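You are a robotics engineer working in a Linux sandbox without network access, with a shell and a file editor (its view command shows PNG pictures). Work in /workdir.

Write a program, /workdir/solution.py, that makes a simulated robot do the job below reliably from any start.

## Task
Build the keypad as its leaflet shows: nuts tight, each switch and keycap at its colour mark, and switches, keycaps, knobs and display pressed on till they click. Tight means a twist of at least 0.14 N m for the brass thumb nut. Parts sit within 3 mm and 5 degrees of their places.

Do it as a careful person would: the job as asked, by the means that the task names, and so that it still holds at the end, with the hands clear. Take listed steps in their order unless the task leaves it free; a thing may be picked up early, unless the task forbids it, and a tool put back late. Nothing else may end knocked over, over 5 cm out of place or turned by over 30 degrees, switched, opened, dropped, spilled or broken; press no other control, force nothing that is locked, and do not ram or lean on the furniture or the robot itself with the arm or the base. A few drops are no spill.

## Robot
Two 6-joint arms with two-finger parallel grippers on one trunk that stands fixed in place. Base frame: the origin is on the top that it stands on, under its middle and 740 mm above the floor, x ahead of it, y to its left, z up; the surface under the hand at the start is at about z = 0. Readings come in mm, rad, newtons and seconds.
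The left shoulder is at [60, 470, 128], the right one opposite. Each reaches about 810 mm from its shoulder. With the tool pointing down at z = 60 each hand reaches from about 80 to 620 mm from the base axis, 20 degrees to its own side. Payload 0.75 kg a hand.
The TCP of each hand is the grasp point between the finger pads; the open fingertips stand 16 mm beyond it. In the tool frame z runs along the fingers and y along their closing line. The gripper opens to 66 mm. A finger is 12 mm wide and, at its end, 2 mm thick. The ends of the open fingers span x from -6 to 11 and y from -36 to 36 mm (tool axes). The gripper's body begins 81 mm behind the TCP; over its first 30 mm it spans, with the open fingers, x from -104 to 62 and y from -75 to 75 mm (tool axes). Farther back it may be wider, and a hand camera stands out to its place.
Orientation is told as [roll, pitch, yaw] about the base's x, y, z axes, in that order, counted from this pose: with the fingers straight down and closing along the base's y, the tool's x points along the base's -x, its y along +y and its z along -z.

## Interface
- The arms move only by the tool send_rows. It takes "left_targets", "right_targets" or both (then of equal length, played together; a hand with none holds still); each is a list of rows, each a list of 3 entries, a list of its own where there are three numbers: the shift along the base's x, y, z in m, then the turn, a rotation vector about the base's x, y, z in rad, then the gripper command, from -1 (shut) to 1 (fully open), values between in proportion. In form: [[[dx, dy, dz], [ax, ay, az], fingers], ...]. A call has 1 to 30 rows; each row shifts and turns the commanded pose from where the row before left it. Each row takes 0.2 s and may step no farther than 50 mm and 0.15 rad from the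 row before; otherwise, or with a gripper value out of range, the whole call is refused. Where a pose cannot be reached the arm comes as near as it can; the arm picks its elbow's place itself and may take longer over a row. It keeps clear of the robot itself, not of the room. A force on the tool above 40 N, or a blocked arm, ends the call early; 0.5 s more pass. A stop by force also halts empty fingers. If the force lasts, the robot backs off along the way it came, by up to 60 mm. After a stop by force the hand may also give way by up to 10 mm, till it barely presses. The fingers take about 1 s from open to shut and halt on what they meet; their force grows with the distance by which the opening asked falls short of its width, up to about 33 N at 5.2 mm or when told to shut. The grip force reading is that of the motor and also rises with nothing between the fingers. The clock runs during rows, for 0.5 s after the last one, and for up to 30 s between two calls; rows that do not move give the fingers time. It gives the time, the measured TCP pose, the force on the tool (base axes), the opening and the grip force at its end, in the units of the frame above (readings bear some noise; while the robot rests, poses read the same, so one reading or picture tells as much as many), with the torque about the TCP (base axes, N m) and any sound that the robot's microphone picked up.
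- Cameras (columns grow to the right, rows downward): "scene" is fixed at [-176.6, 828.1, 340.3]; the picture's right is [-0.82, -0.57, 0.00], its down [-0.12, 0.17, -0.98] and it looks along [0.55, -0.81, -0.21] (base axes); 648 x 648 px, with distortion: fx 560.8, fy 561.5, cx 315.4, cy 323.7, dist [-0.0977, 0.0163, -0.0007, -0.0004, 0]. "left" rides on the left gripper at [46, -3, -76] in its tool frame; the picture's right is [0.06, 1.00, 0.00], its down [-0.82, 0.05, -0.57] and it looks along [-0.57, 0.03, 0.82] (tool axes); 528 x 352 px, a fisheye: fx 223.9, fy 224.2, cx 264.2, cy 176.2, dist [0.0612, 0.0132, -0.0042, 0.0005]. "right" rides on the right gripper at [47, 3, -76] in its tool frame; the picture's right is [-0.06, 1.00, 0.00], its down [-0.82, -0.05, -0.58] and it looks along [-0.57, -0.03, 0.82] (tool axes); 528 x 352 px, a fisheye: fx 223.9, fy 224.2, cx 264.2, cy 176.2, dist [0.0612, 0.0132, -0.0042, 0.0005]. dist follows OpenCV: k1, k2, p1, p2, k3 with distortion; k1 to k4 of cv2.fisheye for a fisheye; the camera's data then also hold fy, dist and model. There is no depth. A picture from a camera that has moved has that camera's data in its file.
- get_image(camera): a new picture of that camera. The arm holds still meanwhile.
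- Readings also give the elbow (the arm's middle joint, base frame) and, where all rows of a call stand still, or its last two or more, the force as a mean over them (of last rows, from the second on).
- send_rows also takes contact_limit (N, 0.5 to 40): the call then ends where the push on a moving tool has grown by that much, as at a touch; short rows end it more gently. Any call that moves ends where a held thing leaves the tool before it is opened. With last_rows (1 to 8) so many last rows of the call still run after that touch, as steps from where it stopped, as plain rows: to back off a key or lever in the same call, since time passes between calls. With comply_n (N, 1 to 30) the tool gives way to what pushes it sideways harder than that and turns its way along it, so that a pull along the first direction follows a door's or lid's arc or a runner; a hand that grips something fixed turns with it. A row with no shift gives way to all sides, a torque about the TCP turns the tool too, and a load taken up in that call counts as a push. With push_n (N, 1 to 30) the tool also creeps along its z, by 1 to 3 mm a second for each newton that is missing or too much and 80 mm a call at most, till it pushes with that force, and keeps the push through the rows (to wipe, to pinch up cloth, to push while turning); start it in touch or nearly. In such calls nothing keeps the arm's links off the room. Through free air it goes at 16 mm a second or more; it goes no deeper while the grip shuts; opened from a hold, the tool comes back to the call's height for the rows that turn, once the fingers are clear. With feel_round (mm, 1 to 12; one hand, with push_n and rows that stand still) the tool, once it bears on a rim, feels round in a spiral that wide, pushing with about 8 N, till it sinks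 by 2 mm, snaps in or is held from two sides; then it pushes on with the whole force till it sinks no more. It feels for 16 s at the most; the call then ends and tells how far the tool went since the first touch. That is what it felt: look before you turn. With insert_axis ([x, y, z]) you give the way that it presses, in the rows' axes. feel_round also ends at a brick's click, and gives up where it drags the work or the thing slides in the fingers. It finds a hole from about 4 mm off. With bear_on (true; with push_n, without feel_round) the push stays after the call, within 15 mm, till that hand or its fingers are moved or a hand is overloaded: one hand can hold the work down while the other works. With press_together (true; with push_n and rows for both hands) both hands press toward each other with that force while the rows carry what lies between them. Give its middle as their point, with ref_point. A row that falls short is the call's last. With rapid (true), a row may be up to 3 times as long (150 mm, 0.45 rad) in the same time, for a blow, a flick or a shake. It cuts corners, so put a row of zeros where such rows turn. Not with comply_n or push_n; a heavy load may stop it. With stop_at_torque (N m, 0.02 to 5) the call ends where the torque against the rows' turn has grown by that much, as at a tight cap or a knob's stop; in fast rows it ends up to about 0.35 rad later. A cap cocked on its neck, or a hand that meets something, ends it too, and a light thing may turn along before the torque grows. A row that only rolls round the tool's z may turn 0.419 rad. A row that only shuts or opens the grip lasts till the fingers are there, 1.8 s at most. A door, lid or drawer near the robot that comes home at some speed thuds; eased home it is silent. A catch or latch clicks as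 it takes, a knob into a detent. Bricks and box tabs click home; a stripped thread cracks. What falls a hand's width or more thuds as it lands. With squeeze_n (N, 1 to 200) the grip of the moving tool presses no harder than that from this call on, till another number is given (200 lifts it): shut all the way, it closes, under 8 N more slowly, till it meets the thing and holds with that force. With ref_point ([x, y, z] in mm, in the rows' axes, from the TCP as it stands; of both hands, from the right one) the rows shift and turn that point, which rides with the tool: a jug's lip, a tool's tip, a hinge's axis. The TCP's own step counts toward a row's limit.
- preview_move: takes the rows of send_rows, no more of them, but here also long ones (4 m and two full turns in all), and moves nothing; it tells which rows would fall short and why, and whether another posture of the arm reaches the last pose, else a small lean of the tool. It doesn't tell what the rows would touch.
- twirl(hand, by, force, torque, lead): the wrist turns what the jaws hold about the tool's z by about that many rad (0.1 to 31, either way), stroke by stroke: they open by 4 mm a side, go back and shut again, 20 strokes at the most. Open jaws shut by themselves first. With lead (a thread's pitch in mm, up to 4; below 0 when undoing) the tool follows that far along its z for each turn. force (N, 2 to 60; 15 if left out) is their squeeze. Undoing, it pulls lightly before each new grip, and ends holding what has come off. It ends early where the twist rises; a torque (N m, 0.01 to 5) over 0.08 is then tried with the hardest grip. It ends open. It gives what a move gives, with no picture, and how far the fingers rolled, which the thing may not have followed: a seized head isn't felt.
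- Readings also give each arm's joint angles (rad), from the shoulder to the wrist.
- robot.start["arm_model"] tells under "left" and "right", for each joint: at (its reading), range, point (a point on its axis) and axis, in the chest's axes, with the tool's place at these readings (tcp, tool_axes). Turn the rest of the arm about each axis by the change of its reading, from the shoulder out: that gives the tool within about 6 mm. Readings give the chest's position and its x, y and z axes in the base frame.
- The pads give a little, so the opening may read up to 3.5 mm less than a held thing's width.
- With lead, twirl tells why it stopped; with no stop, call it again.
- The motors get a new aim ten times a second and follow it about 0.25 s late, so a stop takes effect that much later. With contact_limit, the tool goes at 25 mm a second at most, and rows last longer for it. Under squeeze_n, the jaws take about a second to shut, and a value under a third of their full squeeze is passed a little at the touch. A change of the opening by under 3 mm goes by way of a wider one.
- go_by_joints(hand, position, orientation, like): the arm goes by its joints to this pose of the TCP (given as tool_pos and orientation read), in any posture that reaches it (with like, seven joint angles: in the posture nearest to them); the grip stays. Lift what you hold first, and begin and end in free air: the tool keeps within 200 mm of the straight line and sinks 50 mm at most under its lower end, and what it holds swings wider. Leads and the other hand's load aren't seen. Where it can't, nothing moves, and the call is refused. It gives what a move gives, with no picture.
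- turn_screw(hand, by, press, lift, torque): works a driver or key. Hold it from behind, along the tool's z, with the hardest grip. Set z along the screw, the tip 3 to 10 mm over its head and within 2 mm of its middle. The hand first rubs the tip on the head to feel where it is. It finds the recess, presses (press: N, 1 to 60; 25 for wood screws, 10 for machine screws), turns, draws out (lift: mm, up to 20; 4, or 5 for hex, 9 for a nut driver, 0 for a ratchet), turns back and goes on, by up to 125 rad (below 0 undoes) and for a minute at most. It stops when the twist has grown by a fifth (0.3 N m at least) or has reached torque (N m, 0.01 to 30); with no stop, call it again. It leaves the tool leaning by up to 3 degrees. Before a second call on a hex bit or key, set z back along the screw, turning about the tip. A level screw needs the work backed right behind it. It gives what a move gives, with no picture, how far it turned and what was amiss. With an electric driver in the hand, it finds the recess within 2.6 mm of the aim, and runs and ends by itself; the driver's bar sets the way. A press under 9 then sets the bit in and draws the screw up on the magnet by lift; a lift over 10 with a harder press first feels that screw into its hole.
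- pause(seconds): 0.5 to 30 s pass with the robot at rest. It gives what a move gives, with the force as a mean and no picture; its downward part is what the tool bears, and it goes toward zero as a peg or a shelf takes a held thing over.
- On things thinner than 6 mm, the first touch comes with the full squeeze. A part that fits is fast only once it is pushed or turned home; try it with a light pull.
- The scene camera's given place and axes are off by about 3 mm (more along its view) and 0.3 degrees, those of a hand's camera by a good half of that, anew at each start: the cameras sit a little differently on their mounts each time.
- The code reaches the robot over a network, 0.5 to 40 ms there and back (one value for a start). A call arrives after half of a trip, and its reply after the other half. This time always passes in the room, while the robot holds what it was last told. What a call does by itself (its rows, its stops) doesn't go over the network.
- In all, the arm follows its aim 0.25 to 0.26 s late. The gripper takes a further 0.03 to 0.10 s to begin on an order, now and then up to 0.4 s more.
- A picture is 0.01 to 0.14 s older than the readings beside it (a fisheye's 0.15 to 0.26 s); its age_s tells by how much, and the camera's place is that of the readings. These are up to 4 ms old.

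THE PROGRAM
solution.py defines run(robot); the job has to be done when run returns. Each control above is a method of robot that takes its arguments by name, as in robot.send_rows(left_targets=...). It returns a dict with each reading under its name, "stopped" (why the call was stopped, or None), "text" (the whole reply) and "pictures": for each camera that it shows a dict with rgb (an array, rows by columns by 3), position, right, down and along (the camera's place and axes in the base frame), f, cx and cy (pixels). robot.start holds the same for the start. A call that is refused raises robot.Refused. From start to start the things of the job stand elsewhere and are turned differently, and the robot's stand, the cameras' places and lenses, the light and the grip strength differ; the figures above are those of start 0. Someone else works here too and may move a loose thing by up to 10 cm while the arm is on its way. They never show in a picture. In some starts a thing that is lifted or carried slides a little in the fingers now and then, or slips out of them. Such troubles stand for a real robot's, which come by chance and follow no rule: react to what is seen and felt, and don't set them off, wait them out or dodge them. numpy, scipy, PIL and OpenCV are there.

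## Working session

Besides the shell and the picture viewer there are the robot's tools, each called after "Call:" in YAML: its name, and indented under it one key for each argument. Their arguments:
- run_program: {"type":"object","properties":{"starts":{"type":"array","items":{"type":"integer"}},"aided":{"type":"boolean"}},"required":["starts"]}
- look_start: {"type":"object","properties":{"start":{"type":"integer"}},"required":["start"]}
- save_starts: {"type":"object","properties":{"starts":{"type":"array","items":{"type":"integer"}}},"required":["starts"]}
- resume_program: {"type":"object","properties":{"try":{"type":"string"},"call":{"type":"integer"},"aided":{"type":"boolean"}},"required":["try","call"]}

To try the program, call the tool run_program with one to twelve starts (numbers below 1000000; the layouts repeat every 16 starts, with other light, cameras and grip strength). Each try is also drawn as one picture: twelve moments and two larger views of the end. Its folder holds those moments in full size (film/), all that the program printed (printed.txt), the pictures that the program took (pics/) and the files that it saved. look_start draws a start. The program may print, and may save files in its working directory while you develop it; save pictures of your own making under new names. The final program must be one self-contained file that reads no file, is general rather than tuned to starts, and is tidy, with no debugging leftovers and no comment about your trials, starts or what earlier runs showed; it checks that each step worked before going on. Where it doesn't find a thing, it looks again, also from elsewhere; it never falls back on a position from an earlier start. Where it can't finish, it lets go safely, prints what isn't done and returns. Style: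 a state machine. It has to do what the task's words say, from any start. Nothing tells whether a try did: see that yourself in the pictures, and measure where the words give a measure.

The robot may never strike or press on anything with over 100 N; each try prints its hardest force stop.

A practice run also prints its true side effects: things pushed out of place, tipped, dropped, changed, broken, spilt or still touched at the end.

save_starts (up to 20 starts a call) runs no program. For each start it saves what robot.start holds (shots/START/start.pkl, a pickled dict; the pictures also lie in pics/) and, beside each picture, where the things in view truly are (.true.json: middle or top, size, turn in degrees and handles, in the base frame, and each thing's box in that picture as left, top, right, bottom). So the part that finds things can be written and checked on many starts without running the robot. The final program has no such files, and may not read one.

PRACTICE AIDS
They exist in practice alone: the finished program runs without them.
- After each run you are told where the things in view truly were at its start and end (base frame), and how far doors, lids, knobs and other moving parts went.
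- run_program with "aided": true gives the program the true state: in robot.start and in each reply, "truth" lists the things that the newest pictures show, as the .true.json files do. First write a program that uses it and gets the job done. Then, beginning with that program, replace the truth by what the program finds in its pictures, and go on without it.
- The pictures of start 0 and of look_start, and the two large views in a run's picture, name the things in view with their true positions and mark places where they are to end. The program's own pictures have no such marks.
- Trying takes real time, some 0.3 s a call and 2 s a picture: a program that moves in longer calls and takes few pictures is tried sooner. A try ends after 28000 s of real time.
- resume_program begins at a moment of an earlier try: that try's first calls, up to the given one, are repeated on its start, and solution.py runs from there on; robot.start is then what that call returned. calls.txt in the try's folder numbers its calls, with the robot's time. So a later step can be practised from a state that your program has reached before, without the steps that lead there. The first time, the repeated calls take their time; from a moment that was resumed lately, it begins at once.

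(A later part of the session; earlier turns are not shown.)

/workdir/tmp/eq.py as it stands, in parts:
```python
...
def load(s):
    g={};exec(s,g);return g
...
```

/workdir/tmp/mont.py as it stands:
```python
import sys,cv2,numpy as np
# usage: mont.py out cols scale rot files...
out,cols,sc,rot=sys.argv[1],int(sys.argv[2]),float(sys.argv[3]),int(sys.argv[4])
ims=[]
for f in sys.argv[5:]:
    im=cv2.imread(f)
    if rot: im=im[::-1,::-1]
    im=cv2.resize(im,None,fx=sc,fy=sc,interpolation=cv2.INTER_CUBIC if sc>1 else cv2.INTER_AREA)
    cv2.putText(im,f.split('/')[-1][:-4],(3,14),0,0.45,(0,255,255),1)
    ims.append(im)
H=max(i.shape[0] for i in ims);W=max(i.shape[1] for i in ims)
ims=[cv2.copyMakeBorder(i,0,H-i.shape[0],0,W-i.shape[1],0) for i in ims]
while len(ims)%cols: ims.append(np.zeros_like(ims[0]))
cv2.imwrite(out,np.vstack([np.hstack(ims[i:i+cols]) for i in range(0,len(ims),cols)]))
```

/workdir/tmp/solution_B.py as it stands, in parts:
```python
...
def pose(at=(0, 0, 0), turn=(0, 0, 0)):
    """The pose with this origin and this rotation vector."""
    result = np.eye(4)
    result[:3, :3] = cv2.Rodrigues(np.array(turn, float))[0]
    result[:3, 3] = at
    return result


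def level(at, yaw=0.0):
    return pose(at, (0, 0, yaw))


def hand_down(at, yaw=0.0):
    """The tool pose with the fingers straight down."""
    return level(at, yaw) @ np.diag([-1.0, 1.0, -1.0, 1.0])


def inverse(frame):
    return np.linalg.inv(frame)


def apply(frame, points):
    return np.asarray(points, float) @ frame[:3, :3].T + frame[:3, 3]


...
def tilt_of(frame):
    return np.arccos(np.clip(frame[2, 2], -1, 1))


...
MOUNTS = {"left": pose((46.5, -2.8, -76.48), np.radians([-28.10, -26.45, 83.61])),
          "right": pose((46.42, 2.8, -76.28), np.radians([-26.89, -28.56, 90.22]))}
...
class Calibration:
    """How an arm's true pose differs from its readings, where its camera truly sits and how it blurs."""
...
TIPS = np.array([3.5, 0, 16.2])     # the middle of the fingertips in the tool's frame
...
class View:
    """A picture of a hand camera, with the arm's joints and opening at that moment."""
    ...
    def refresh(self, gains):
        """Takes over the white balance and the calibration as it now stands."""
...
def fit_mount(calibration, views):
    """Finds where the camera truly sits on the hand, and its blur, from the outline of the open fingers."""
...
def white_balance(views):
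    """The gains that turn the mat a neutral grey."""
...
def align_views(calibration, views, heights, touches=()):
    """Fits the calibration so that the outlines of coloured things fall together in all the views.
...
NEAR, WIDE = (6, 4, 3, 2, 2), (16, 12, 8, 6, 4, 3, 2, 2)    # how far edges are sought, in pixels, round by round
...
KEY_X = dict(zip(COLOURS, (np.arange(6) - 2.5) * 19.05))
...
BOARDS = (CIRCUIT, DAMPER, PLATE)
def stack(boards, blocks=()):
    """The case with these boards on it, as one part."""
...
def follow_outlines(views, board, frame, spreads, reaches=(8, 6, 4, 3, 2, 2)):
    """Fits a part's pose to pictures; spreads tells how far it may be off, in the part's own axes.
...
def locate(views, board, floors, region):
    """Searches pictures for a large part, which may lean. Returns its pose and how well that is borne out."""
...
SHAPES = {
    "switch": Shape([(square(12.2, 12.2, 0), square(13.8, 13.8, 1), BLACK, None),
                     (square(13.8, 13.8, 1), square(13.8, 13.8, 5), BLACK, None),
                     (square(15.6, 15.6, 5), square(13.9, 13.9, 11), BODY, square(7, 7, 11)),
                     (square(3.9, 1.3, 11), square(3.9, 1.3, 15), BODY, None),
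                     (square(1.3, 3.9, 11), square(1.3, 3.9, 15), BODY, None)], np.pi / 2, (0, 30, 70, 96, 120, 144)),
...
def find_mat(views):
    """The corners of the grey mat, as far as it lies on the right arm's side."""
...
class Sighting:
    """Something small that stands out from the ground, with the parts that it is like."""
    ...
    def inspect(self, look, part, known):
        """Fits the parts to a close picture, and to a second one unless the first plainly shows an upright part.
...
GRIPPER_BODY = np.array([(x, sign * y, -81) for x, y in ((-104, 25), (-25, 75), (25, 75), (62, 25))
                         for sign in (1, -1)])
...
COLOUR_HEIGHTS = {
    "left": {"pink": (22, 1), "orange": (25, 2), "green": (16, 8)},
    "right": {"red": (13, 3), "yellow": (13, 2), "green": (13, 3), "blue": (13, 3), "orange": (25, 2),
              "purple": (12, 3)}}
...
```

```bash
cd /workdir; cat > tmp/tl.py <<'E'
import glob,json,sys,numpy as np
g={};exec(open('/workdir/tmp/solution_B.py').read(),g);globals().update(g)
CASES={187:((316,-42),155),190:((316,-9),154),191:((311,-32),-44),182:((307,1),-29)}
def pics(s):
    calls={int(l.split()[0]):float(l.split()[1]) for l in open(f'/workdir/runs/036_start{s}/calls.txt')}
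    out=[]
    for f in glob.glob(f'/workdir/runs/036_start{s}/pics/*right.json'):
        n=int(f.split('/')[-1].split('_')[0]);p=json.load(open(f))
        C=pose(p['position']);C[:3,:3]=np.array([p[k] for k in('right','down','along')]).T
        T=C@inverse(MOUNTS['right']);out.append((n,calls.get(n,0),T,f))
    return sorted(out,key=first)
if __name__=='__main__' or True:
  if len(sys.argv)>2:
    s=int(sys.argv[1]);a=int(sys.argv[2]);b=int(sys.argv[3]);at,yaw=CASES[s];K=level((*at,10),np.radians(yaw));L=[]
    for n,t,T,f in pics(s):
        if a<=n<=b:
            p=apply(inverse(K)@T,TIPS);q=apply(T,TIPS)
            L.append('#%d t%.0f '%(n,t)+('K(%.0f,%.0f,%.0f)'%tuple(p) if abs(p[1])<45 and abs(p[0])<135 else '(%.0f,%.0f,%.0f)'%tuple(q)))
    print(' | '.join(L))
E
for a in "187 560 1800" "190 900 1600" "191 500 1000"; do echo == $a; python3 tmp/tl.py $a; done
```

```text
== 187 560 1800
#605 t1109 (271,41,61) | #674 t1220 (266,36,51) | #702 t1269 (272,-302,49) | #705 t1278 (275,-302,48) | #707 t1291 (273,-302,26) | #713 t1304 (342,-122,47) | #715 t1306 K(-88,-26,55) | #717 t1308 K(-54,-30,29) | #735 t1334 (101,-56,38) | #738 t1340 (102,-54,34) | #740 t1344 (99,-52,17) | #746 t1355 (271,-281,44) | #759 t1378 (272,-280,49) | #761 t1381 (272,-280,49) | #764 t1401 (273,-280,48) | #766 t1404 (271,-279,25) | #775 t1417 (306,-98,49) | #777 t1422 K(-68,-29,55) | #779 t1425 K(-36,-34,35) | #793 t1450 (174,-387,42) | #796 t1453 (176,-387,38) | #798 t1458 (175,-385,19) | #805 t1471 (271,-281,44) | #818 t1492 (275,-280,49) | #820 t1496 (275,-279,49) | #822 t1497 (273,-279,48) | #824 t1501 (274,-278,26) | #832 t1517 (305,-97,48) | #834 t1520 K(-48,-31,55) | #836 t1524 K(-17,-38,35) | #850 t1549 (167,-188,40) | #852 t1552 (168,-187,40) | #854 t1554 (167,-186,17) | #861 t1570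 (274,-75,47) | #863 t1577 K(28,-44,55) | #865 t1580 K(1,-40,32) | #882 t1612 (40,-263,41) | #886 t1628 (41,-263,41) | #888 t1631 (40,-263,17) | #895 t1644 (275,-76,46) | #897 t1648 (295,21,64) | #899 t1651 K(19,-41,29) | #917 t1683 (41,-143,40) | #920 t1687 (42,-144,35) | #923 t1690 (40,-142,17) | #930 t1702 (271,-281,44) | #943 t1719 (271,-280,48) | #945 t1723 (271,-280,49) | #947 t1730 (270,-280,49) | #949 t1733 (271,-278,25) | #955 t1744 (253,-65,48) | #957 t1749 (277,31,63) | #959 t1752 (301,16,41) | #973 t1770 (326,-206,44) | #977 t1776 (328,-209,44) | #979 t1782 (326,-206,19) | #987 t1798 (341,-123,54) | #989 t1802 K(-86,-25,52) | #991 t1805 K(-55,-31,34) | #1006 t1849 (306,-351,46) | #1008 t1858 (308,-350,45) | #1010 t1861 (307,-349,19) | #1017 t1871 (307,-98,53) | #1019 t1875 K(-67,-29,52) | #1021 t1878 K(-36,-34,34) | #1039 t1908 (326,-255,44) | #1041 t1911 (327,-256,44) | #1043 t1915 (326,-255,19) | #1050 t1928 (306,-98,54) | #1052 t1931 K(-46,-31,51) | #1054 t1938 K(-15,-37,36) | #1060 t1948 K(-14,-30,84) | #1063 t1952 K(-13,-28,85) | #1065 t1954 K(-10,-27,94) | #1067 t1957 (204,-132,41) | #1069 t1960 (205,-126,41) | #1071 t1970 (207,-128,44) | #1074 t1986 (208,-127,19) | #1081 t1997 (303,-97,54) | #1083 t1999 K(-46,-30,52) | #1085 t2002 K(-18,-39,40) | #1100 t2028 (326,-399,46) | #1102 t2030 (326,-403,45) | #1104 t2034 (327,-401,20) | #1111 t2051 (276,-78,54) | #1113 t2054 K(28,-44,51) | #1115 t2058 K(0,-39,35) | #1133 t2112 (283,-231,46) | #1136 t2127 (282,-231,45) | #1139 t2130 (284,-233,45) | #1141 t2135 (284,-230,19) | #1149 t2153 (277,-78,54) | #1151 t2155 (294,20,60) | #1153 t2157 K(19,-42,35) | #1171 t2188 (327,-304,46) | #1174 t2191 (327,-304,44) | #1177 t2194 (328,-302,20) | #1185 t2203 (253,-64,54) | #1191 t2210 (276,30,94) | #1194 t2218 (271,29,103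) | #1196 t2221 K(55,-15,85) | #1198 t2223 (320,94,41) | #1200 t2225 (281,35,55) | #1202 t2231 (318,93,40) | #1204 t2235 (316,97,22) | #1211 t2243 (295,-233,48) | #1224 t2262 (288,24,62) | #1266 t2329 (290,22,55) | #1291 t2368 K(52,-44,52) | #1315 t2402 K(53,-43,49) | #1339 t2440 K(54,-38,48) | #1364 t2475 K(42,-30,54) | #1396 t2518 K(39,-25,50) | #1425 t2560 K(23,-24,53) | #1453 t2614 K(59,-27,53) | #1485 t2685 K(57,-25,43) | #1511 t2738 (300,-230,48) | #1513 t2742 (294,-230,45) | #1515 t2744 (293,-228,48) | #1517 t2746 (293,-226,25) | #1525 t2772 (296,-233,47) | #1538 t2798 (297,-232,49) | #1540 t2802 (299,-232,49) | #1543 t2809 (300,-228,47) | #1545 t2812 (299,-227,33) | #1552 t2832 (295,-234,44) | #1565 t2863 (299,-232,51) | #1567 t2865 (304,-232,45) | #1569 t2870 (305,-232,44) | #1571 t2878 (303,-231,19) | #1578 t2886 (254,-88,54) | #1580 t2890 K(72,-24,52) | #1582 t2896 K(45,-21,38) | #1598 t2928 (447,-403,40) | #1601 t2938 (445,-405,42) | #1603 t2942 (444,-403,19) | #1610 t2949 (295,-115,43) | #1612 t2968 K(-4,-18,50) | #1614 t2974 K(-2,11,29) | #1638 t3021 (293,-114,43) | #1640 t3023 (296,-233,41) | #1652 t3045 (298,-232,49) | #1654 t3047 (302,-233,46) | #1656 t3055 (302,-233,43) | #1658 t3058 (302,-230,19) | #1665 t3079 (296,-116,43) | #1667 t3082 K(-5,-20,52) | #1669 t3086 K(-2,8,30) | #1687 t3115 (296,-231,43) | #1700 t3130 (295,-230,45) | #1702 t3134 (294,-232,45) | #1704 t3140 (295,-232,43) | #1706 t3154 (296,-231,19) | #1714 t3166 (296,-115,43) | #1716 t3173 K(-4,-23,51) | #1718 t3180 K(-2,7,28) | #1733 t3210 (384,-273,48) | #1735 t3216 (383,-273,47) | #1737 t3218 (385,-277,44) | #1739 t3220 (385,-274,24) | #1746 t3235 (377,-148,58) | #1748 t3241 (438,-108,62) | #1750 t3244 K(-107,6,41) | #1775 t3272 (382,-325,47) | #1777 t3274 (385,-328,46) | #1780 t3281 (387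,-328,47) | #1782 t3284 (385,-327,27) | #1789 t3290 (296,-231,42) | #1800 t0 (292,-232,51)
== 190 900 1600
#902 t1802 (278,-206,48) | #904 t1804 (277,-206,49) | #907 t1808 (277,-205,49) | #909 t1810 (276,-203,26) | #916 t1824 (243,-49,50) | #919 t1829 K(76,-23,52) | #921 t1831 K(50,-25,34) | #939 t1850 (328,-188,46) | #942 t1858 (328,-187,44) | #944 t1860 (327,-185,21) | #952 t1879 (342,-95,54) | #954 t1882 K(-79,-25,44) | #956 t1888 K(-46,-26,38) | #975 t1929 K(-62,-24,63) | #1008 t1985 (306,-348,49) | #1010 t1987 (306,-348,45) | #1012 t1989 (308,-347,20) | #1019 t2006 (307,-81,55) | #1021 t2010 K(-60,-24,49) | #1023 t2013 K(-28,-25,32) | #1047 t2064 (304,-248,47) | #1049 t2066 (306,-251,44) | #1051 t2069 (307,-249,20) | #1059 t2086 (284,-69,57) | #1061 t2089 K(-40,-24,49) | #1063 t2092 K(-9,-23,33) | #1081 t2122 (331,-381,45) | #1084 t2125 (333,-384,45) | #1087 t2129 (334,-382,21) | #1096 t2146 (264,-60,55) | #1098 t2148 K(37,-24,49) | #1100 t2150 K(8,-26,38) | #1122 t2182 (296,-142,46) | #1124 t2188 (300,-145,44) | #1126 t2194 (298,-140,21) | #1132 t2201 (268,-61,57) | #1134 t2203 K(55,-23,51) | #1136 t2206 K(29,-23,35) | #1154 t2237 K(43,-25,62) | #1186 t2286 K(41,-21,50) | #1215 t2328 K(42,-25,60) | #1248 t2381 K(42,-24,60) | #1279 t2424 K(66,-24,50) | #1306 t2468 K(24,-24,53) | #1333 t2515 K(42,-22,58) | #1362 t2570 K(43,-23,60) | #1395 t2634 (308,-313,47) | #1397 t2636 (310,-314,44) | #1399 t2638 (311,-313,21) | #1406 t2656 (243,-47,56) | #1408 t2659 K(75,-21,49) | #1410 t2666 K(47,-24,42) | #1429 t2703 (408,-223,46) | #1432 t2706 (415,-223,42) | #1434 t2724 (413,-221,21) | #1441 t2734 (285,-74,44) | #1443 t2740 K(-2,-24,49) | #1445 t2746 K(-0,3,34) | #1473 t2783 (383,-363,46) | #1475 t2791 (381,-363,44) | #1477 t2794 (383,-361,26) | #1485 t2811 (390,-118,57) | #1487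 t2814 (437,-69,62) | #1489 t2820 K(-104,2,37) | #1509 t2859 K(-116,1,61) | #1543 t2904 (392,-314,47) | #1545 t0 (393,-316,45) | #1547 t0 (395,-314,24) | #1553 t0 (229,-50,58) | #1555 t0 K(130,5,54) | #1557 t0 K(105,6,40) | #1590 t0 K(-103,14,65) | #1592 t0 K(-77,-15,63) | #1594 t0 K(-47,-15,59) | #1596 t0 K(-29,-13,58) | #1599 t0 K(-11,-14,59)
== 191 500 1000
#502 t945 (238,-299,52) | #506 t955 (242,-299,52) | #508 t960 (241,-299,28) | #515 t993 (237,-68,52) | #517 t997 K(-65,-19,59) | #519 t1001 K(-40,-20,34) | #535 t1034 (241,-159,52) | #537 t1040 (244,-162,51) | #539 t1041 (243,-160,29) | #549 t1103 (242,-161,52) | #552 t1113 (244,-162,51) | #554 t1116 (242,-165,104) | #556 t1125 (239,-163,110) | #558 t1136 (242,-160,109) | #562 t1153 (334,-179,51) | #564 t1157 (336,-181,51) | #568 t1165 (336,-180,28) | #574 t1182 (248,-77,55) | #576 t1189 K(-49,-19,62) | #578 t1192 K(-22,-19,37) | #585 t1212 K(-18,-26,91) | #587 t1223 K(-22,-28,91) | #590 t1230 K(-17,-27,92) | #593 t1240 (341,-288,48) | #595 t1247 (339,-289,48) | #597 t1248 (334,-291,105) | #599 t1258 (340,-292,107) | #602 t1265 (339,-287,107) | #606 t1269 K(83,-31,62) | #609 t1272 K(85,-31,65) | #612 t1276 K(-19,-27,55) | #614 t1278 K(-23,-28,51) | #617 t1281 (201,-348,54) | #621 t1288 (200,-350,52) | #624 t1296 (202,-350,116) | #627 t1300 (233,-362,114) | #631 t1306 (202,-348,115) | #637 t1320 (335,-235,47) | #640 t1329 (333,-236,47) | #642 t1331 (340,-330,47) | #644 t1336 (340,-328,47) | #646 t1368 (336,-330,105) | #648 t1371 (340,-332,107) | #651 t1378 (339,-328,108) | #656 t1404 (315,-418,130) | #658 t1408 (379,-298,129) | #660 t1414 K(133,-39,119) | #662 t1416 K(-16,-27,122) | #664 t1418 K(24,-23,91) | #666 t1420 (217,-70,123) | #668 t1423 (214,-176,130) | #670 t1429 (216,-303,133) | #672 t1441 (247,-415,134)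 | #674 t1444 (238,-328,81) | #676 t1449 (188,-180,81) | #678 t1451 (284,-251,65) | #680 t1454 (302,-220,65) | #682 t1457 (316,-290,65) | #684 t1464 (185,-248,132) | #686 t1466 (248,-462,136) | #689 t1481 K(-67,-6,71) | #692 t1483 K(-66,-5,68) | #694 t1485 K(5,-6,60) | #696 t1488 K(3,-9,64) | #699 t1492 K(79,-7,63) | #701 t1494 K(80,-7,62) | #705 t1501 K(-25,-22,55) | #707 t1504 K(-29,-22,53) | #710 t1507 K(-23,-20,50) | #714 t1516 K(-25,-18,35) | #725 t1539 K(-27,-23,43) | #727 t1544 K(-28,-23,47) | #729 t1546 K(-24,-19,49) | #731 t1552 K(-26,-19,37) | #740 t1604 K(-25,-22,52) | #743 t1611 K(-24,-21,53) | #746 t1616 (313,-416,131) | #748 t1619 (378,-295,129) | #750 t1620 K(129,-40,120) | #752 t1625 K(-20,-26,118) | #754 t1632 K(23,-23,91) | #756 t1636 (217,-68,125) | #758 t1646 (211,-174,128) | #760 t1648 (213,-301,132) | #762 t1652 (246,-413,132) | #764 t1654 (237,-327,83) | #766 t1661 (187,-179,81) | #768 t1665 (282,-250,65) | #770 t1668 (301,-219,64) | #772 t1672 (313,-290,66) | #774 t1676 (185,-247,133) | #776 t1678 (251,-461,133) | #779 t1682 K(-70,-7,69) | #782 t1686 K(-67,-5,70) | #784 t1690 K(1,-7,60) | #786 t1697 K(2,-9,63) | #788 t1700 K(77,-6,62) | #790 t1704 K(79,-7,61) | #795 t1711 K(-40,-25,59) | #797 t1715 K(-43,-24,56) | #799 t1718 K(-23,-19,49) | #801 t1722 K(-26,-17,39) | #811 t1733 (198,-406,49) | #814 t1738 (201,-406,49) | #818 t1749 (200,-408,52) | #820 t1752 (201,-408,28) | #826 t1765 (259,-89,53) | #828 t1768 K(-31,-19,61) | #831 t1773 K(-4,-19,40) | #845 t1828 (226,-264,51) | #847 t1831 (226,-265,53) | #849 t1835 (226,-263,29) | #855 t1847 (252,-84,54) | #857 t1850 K(47,-19,63) | #859 t1855 K(15,-20,37) | #873 t1886 (203,-348,53) | #877 t1894 (203,-348,52) | #879 t1896 (203,-347,29) | #886 t1910 (255,-84,52) | #888 t1916 K(64,-19,61) | #890 t1918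 K(33,-18,37) | #896 t1926 K(35,-26,92) | #898 t1930 K(38,-26,100) | #900 t1937 K(38,-25,92) | #902 t1940 K(36,-21,55) | #905 t1944 K(32,-22,55) | #907 t1946 K(36,-21,60) | #909 t1951 K(33,-21,36) | #917 t1968 (300,-212,48) | #930 t1992 (290,-200,52) | #932 t1995 (293,-205,51) | #934 t2003 (292,-204,52) | #936 t2004 (292,-201,27) | #943 t2019 (253,-83,53) | #945 t2023 K(64,-19,62) | #947 t2027 K(33,-19,39) | #961 t2051 (241,-207,52) | #963 t2054 (242,-209,52) | #965 t2058 (242,-206,28) | #972 t2074 (322,-162,53) | #975 t2078 K(83,-20,62) | #977 t2083 K(52,-19,38) | #996 t2113 (332,-231,48) | #999 t2118 (335,-234,47)
```

```bash
cd /workdir; cat > tmp/m2.py <<'E'
import sys,cv2,numpy as np
out,s,cols=sys.argv[1],sys.argv[2],int(sys.argv[3]);ims=[]
for n in sys.argv[4:]:
    im=cv2.imread(f'/workdir/runs/{s}/pics/{int(n):03d}_right.png')[::-1,::-1][70:290,114:414]
    im=cv2.resize(im,None,fx=1.6,fy=1.6,interpolation=cv2.INTER_CUBIC);cv2.putText(im,n,(3,16),0,0.6,(0,255,255),2);ims.append(im)
while len(ims)%cols: ims.append(np.zeros_like(ims[0]))
cv2.imwrite(out,np.vstack([np.hstack(ims[i:i+cols]) for i in range(0,len(ims),cols)]))
E
python3 tmp/m2.py tmp/a.png 036_start187 4 1083 1085 1113 1115 1151 1196 1224 1291 1396 1425 1612 1614; python3 tmp/m2.py tmp/b.png 036_start190 4 1136 1154 1186 1248 1306 1362 1408 1443; python3 tmp/m2.py tmp/c.png 036_start191 4 612 614 705 710 714 725 729 731 740 795 801 828
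```

```text
(no output)
```

View /workdir/tmp/a.png

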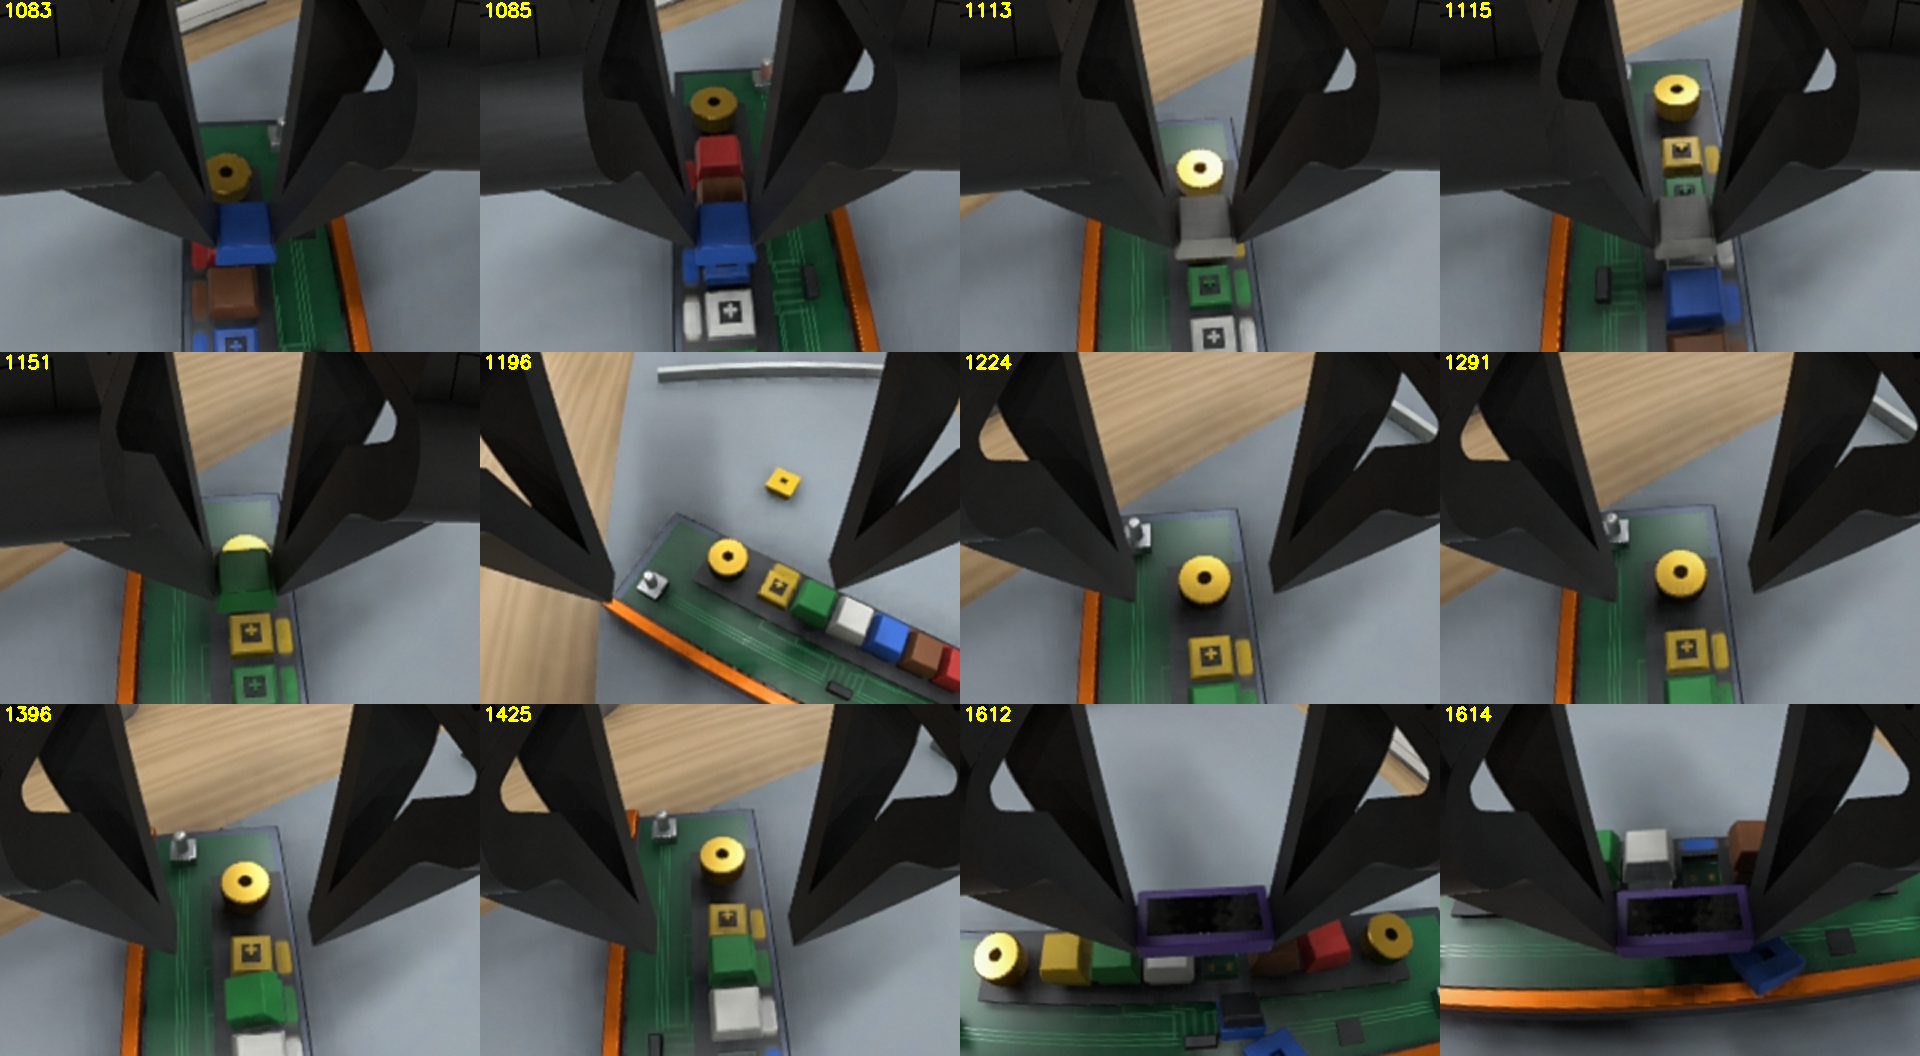

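View /workdir/tmp/b.png

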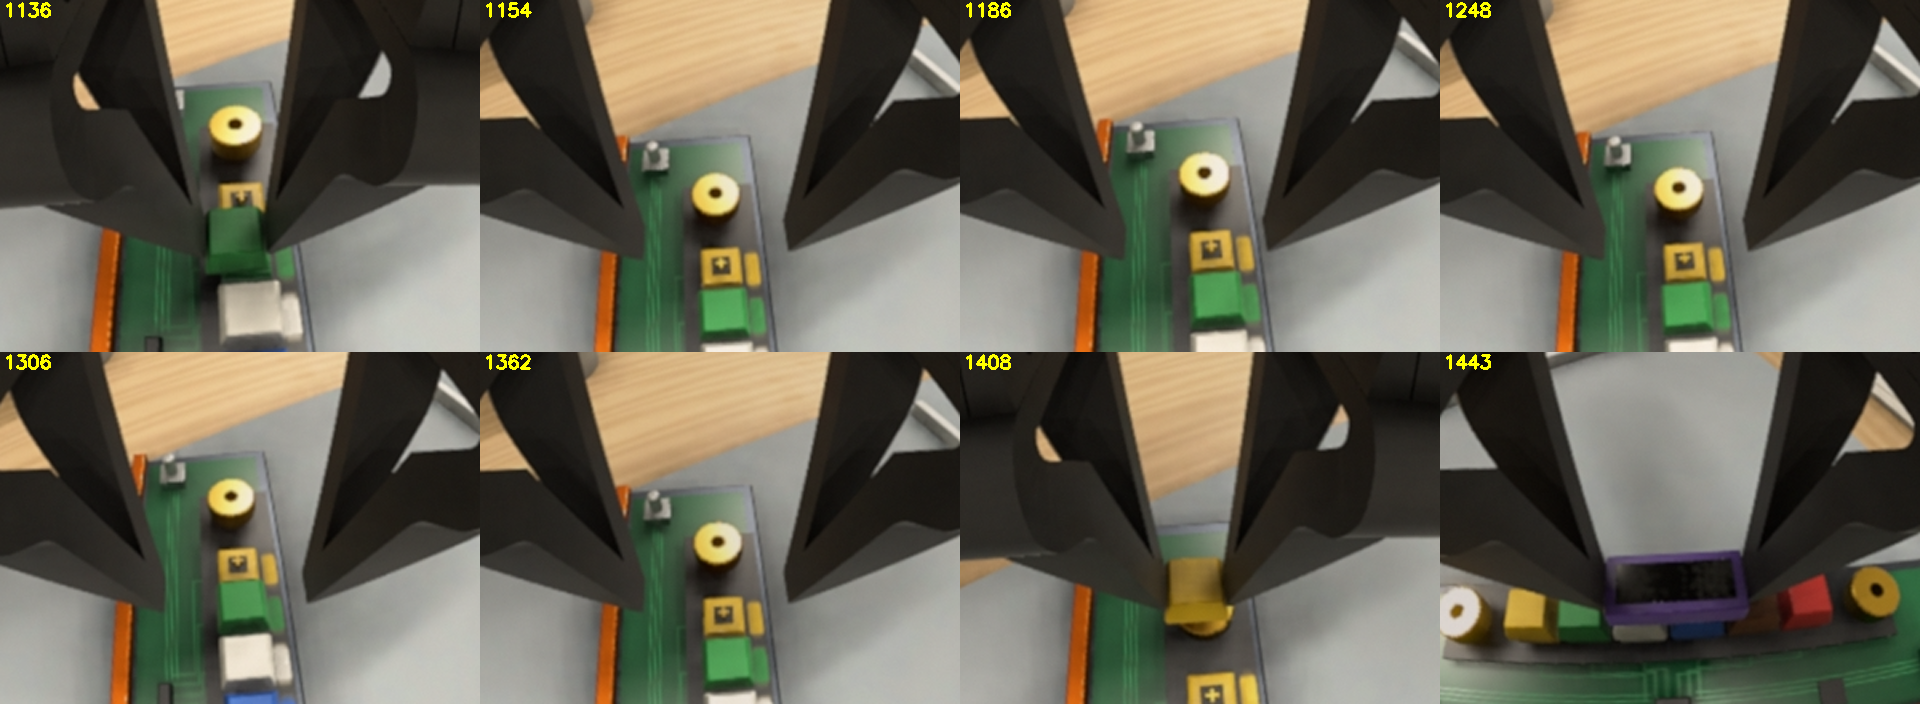

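View /workdir/tmp/c.png

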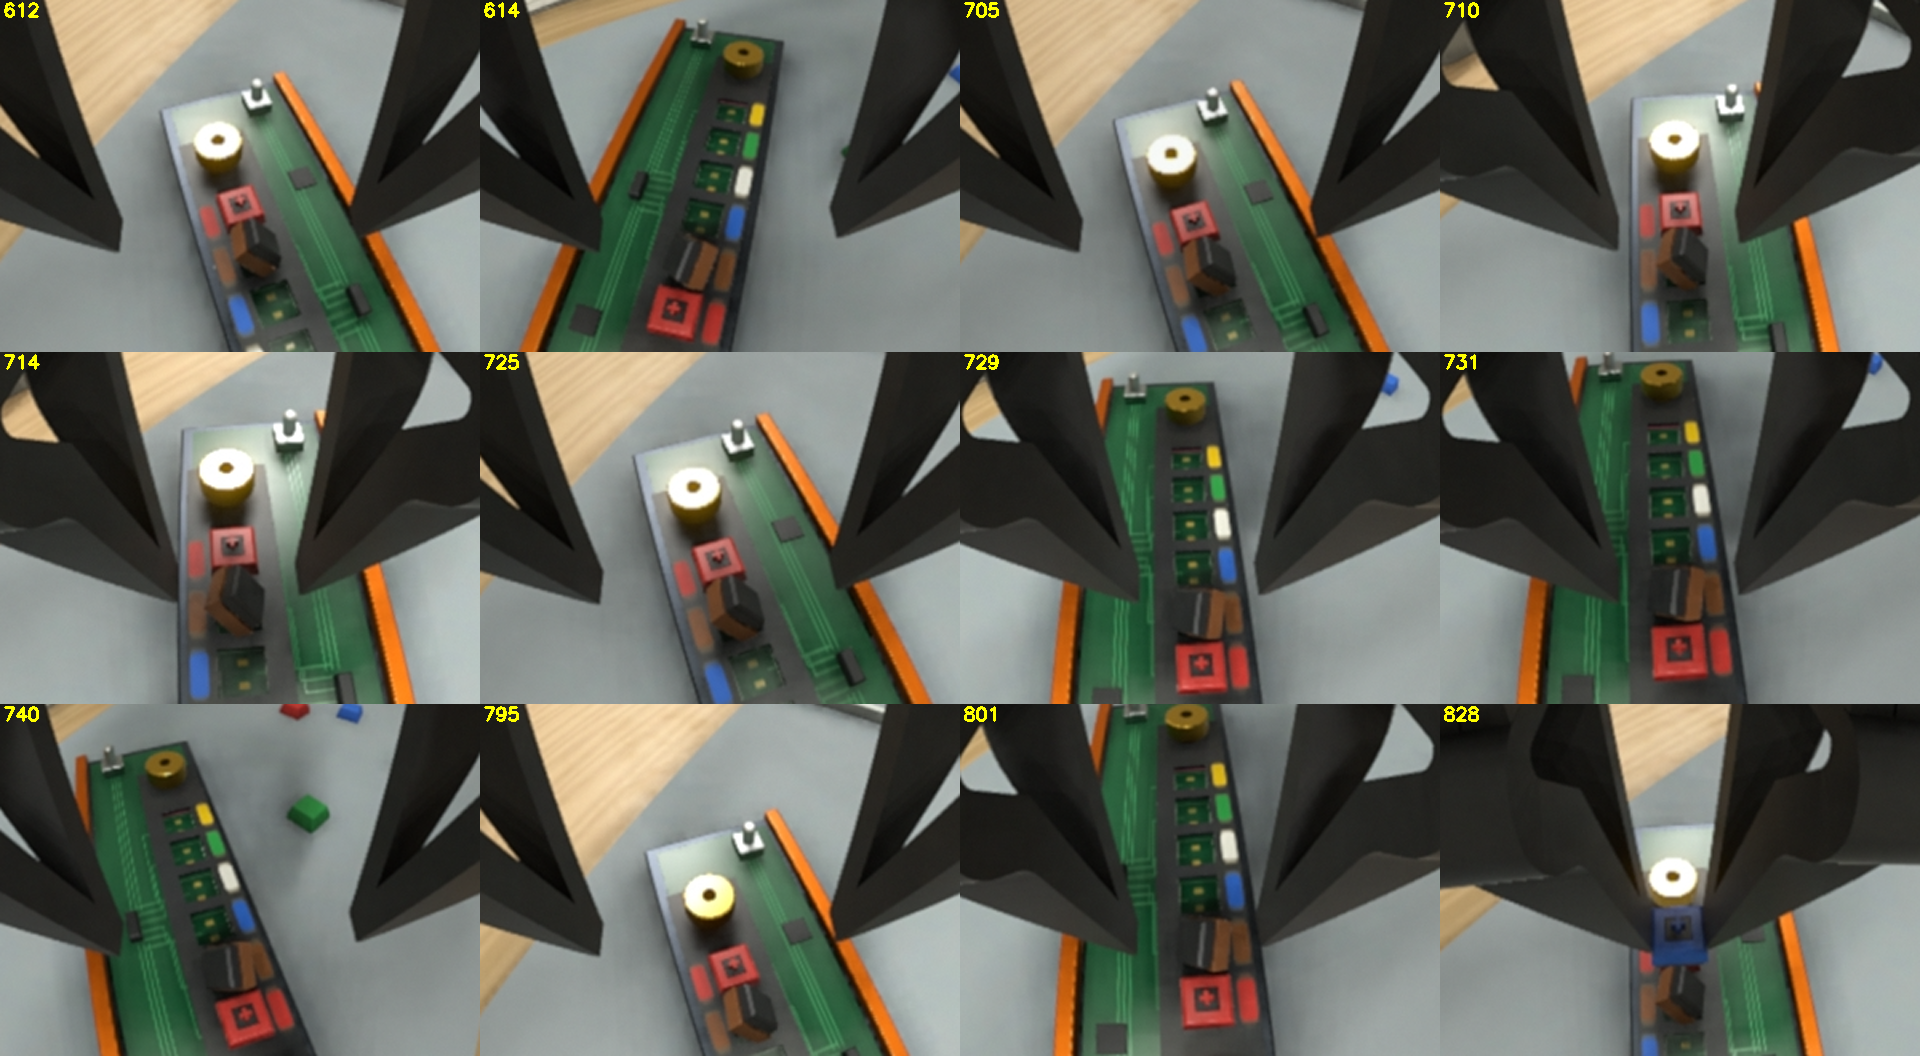

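```bash
cd /workdir; cat > tmp/rp.py <<'E'
import sys,os,pickle;A=sys.argv;sys.argv=['x'];exec(open('/workdir/tmp/tl.py').read());sys.argv=A
np.set_printoptions(precision=2,suppress=True,linewidth=200)
def ps(F): return '%s %s'%(F[:3,3].round(1),np.degrees(Rotation.from_matrix(F[:3,:3]).as_euler('xyz')).round(1))
def pic(s,n):
    f=f'/workdir/runs/036_start{s}/pics/{n:03d}_right';p=json.load(open(f+'.json'));p['rgb']=cv2.imread(f+'.png')[...,::-1].copy();return p
def calib(s):
    f=f'/workdir/tmp/cal_{s}.pkl';c=Calibration('right')
    if not os.path.exists(f):
        V=[View(pic(s,n),c,66.) for n,*_ in pics(s)[1:17]];fit_mount(c,V);g=white_balance(V)
        for v in V: v.refresh(g)
        align_views(c,V,COLOUR_HEIGHTS['right'])
        for v in V: v.refresh(g)
        pickle.dump((c.values,c.mount,c.blur,g,find_mat(V)),open(f,'wb'))
    c.values,c.mount,c.blur,g,mat=pickle.load(open(f,'rb'));return c,g,mat
E
cat > tmp/r191.py <<'E'
exec(open('/workdir/tmp/rp.py').read())
s=191;c,g,mat=calib(s);V=lambda n,op=66.:View(pic(s,n),c,op,g)
case=follow_outlines([V(612),V(614)],stack(BOARDS),level((311,-32,10),np.radians(-44)),(15,15,10,.01,.01,.08),(24,20)+WIDE);print(ps(case[0]),case[1]);case=case[0]
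part=('switch','brown');known=[apply(case,(KEY_X['red'],-15,19))]
for a,b in((612,614),(705,707),(725,727),(740,743),(795,797)):
    S=Sighting(apply(case,(-28,-15,22)),.5,{},floor=case[2,3]+14);L=[V(a),V(b)];S.inspect(lambda e:L[len(e)],part,known)
    print(a,{k:('%.2f'%v[0],ps(inverse(case)@v[1]@pose(SHAPES[k[0]].middle)),'tilt %.2f'%tilt_of(v[1])) for k,v in S.fits.items()})
for n in(578,710,714,729,731,799,801): print(n,ps(inverse(case)@V(n).tool@pose(TIPS)@hand_down((0,0,0))))
E
cat > tmp/r187.py <<'E'
exec(open('/workdir/tmp/rp.py').read())
s=187;c,g,mat=calib(s);V=lambda n,op=66.:View(pic(s,n),c,op,g)
case=locate([V(1191),V(1194),V(1196)],stack(BOARDS),[10],np.array([(150,-200),(480,150)]));print(ps(case[0]),case[1]);case=case[0]
for n in(1198,1200,1202,1204,1211,1511,1513,1515,1517,1525,1538,1540,1543,1545,1552,1565,1578,1580,1582,1598,1610,1612):
    T=V(n).tool;B=apply(inverse(case)@T,GRIPPER_BODY);print(n,ps(T@pose(TIPS)@hand_down((0,0,0))),'lowest body in case',B[B[:,2].argmin()].round())
E
python3 tmp/r187.py > /tmp/r187.txt 2>&1 & python3 tmp/r191.py; wait; cat /tmp/r187.txt; python3 tmp/mont.py tmp/a.png 4 0.9 1 $(for n in 1198 1200 1202 1204 1224 1266 1425 1485 1511 1580 1582 1610; do echo runs/036_start187/pics/${n}_right.png; done)
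```

```text
[326.8 -36.4  14. ] [  0.2   0.7 -44.9] [0.77 0.51]
612 {('cap', 'brown'): ('0.48', '[-30.8 -13.1  22.9] [ 15.2  -1.7 170.1]', 'tilt 0.27'), ('switch', 'brown'): ('0.64', '[-31.6 -15.4  17.3] [128.1  -5.2  -7.4]', 'tilt 2.23')}
705 {('cap', 'brown'): ('0.52', '[-30.7 -13.5  23.4] [ 18.1   3.8 170.8]', 'tilt 0.32'), ('switch', 'brown'): ('0.66', '[-31.3 -16.1  18.8] [123.8  -6.   -9.4]', 'tilt 2.16')}
725 {('cap', 'brown'): ('0.49', '[-30.7 -13.7  23.8] [ 19.3   4.  172.1]', 'tilt 0.34'), ('switch', 'brown'): ('0.67', '[-31.1 -15.9  18.9] [127.7  -7.2  -9.1]', 'tilt 2.22')}
740 {('cap', 'brown'): ('0.46', '[-34.8 -24.3  29.6] [110.7   1.1 179.9]', 'tilt 1.93'), ('switch', 'brown'): ('0.62', '[-31.5 -16.3  18.1] [126.5  -4.4 -13.1]', 'tilt 2.21')}
795 {('cap', 'brown'): ('0.53', '[-30.6 -14.2  23.6] [ 21.4   8.4 170.7]', 'tilt 0.40'), ('switch', 'brown'): ('0.71', '[-30.6 -16.4  19.2] [124.9 -12.2  -9.4]', 'tilt 2.17')}
578 [-27.9 -14.8  33.7] [ -0.2   0.3 180. ]
710 [-28.7 -16.4  46.3] [  0.5   0.6 179.7]
714 [-31.  -14.1  31. ] [  1.4   1.3 179.3]
729 [-29.4 -14.8  44.7] [-0.8 -0.4 -0.2]
731 [-31.4 -15.7  33.3] [-0.3  0.7 -0.5]
799 [-29.  -15.5  44.7] [-0.7 -0.2 -0.1]
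801 [-31.6 -14.1  35.3] [3.  4.7 0.1]
[328.2 -19.4  10. ] [  0.9   0.2 146.3] [0.65 0.7 ]
1198 [316.4  95.3  41.3] [   0.4   27.9 -149.9] lowest body in case [113.  49.  67.]
1200 [276.6  36.8  56.5] [-0.1  0.9 60.4] lowest body in case [  57. -127.  144.]
1202 [315.9  94.2  42.1] [ -1.2 -39.1  54.4] lowest body in case [104.  19.  70.]
1204 [314.5  98.3  24. ] [  0.1 -39.1  53.5] lowest body in case [57. 18. 53.]
1211 [ 294.2 -228.2   50.8] [-0.2 31.6 -0.4] lowest body in case [-220.  136.   64.]
1511 [ 297.9 -226.4   50.3] [  0.3  -0.1 150.2] lowest body in case [-117.  264.  133.]
1513 [ 291.6 -226.4   47.2] [ 0.   0.2 30.2] lowest body in case [-143.  246.  130.]
1515 [ 292.  -227.5   48.8] [  0.2 -40.1  -0.5] lowest body in case [-10. 274.  71.]
1517 [ 292.6 -225.9   26.1] [  1.8 -39.9  -1.2] lowest body in case [-10. 273.  48.]
1525 [ 294.3 -227.9   49.8] [-0.1 31.8 -0.3] lowest body in case [-221.  135.   63.]
1538 [ 295.  -227.9   51.4] [ 0.   0.4 -0.1] lowest body in case [-154.  240.  134.]
1540 [ 296.5 -227.8   51.4] [  0.2   0.1 119.7] lowest body in case [-75. 269. 135.]
1543 [ 299.1 -227.2   48.6] [  3.2 -35.   -3.3] lowest body in case [-18. 268.  79.]
1545 [ 297.6 -226.3   34.2] [  1.3 -35.4  -2.4] lowest body in case [-15. 267.  65.]
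1552 [ 294.  -228.5   46.7] [-0.3 31.8 -0.5] lowest body in case [-221.  136.   60.]
1565 [ 297.2 -227.8   52.9] [-0.2  0.4 -0.1] lowest body in case [-156.  239.  136.]
1578 [249.8 -85.   56.7] [  0.6   0.2 153.8] lowest body in case [ 47. 177. 142.]
1580 [255.8  12.4  64.5] [  0.9   0.1 154.7] lowest body in case [ 45.  86. 152.]
1582 [279.4  -1.2  50.2] [  0.2   0.2 155. ] lowest body in case [ 67.  92. 136.]
1598 [ 447.3 -399.    42.5] [  0.4  -0.4 150. ] lowest body in case [-337.  324.  124.]
1610 [ 291.9 -111.5   45.1] [-0.2  0.9 64.9] lowest body in case [ 50. 130. 131.]
1612 [323.4 -25.1  62. ] [-0.2  1.2 65.4] lowest body in case [ 43. -94. 149.]
```

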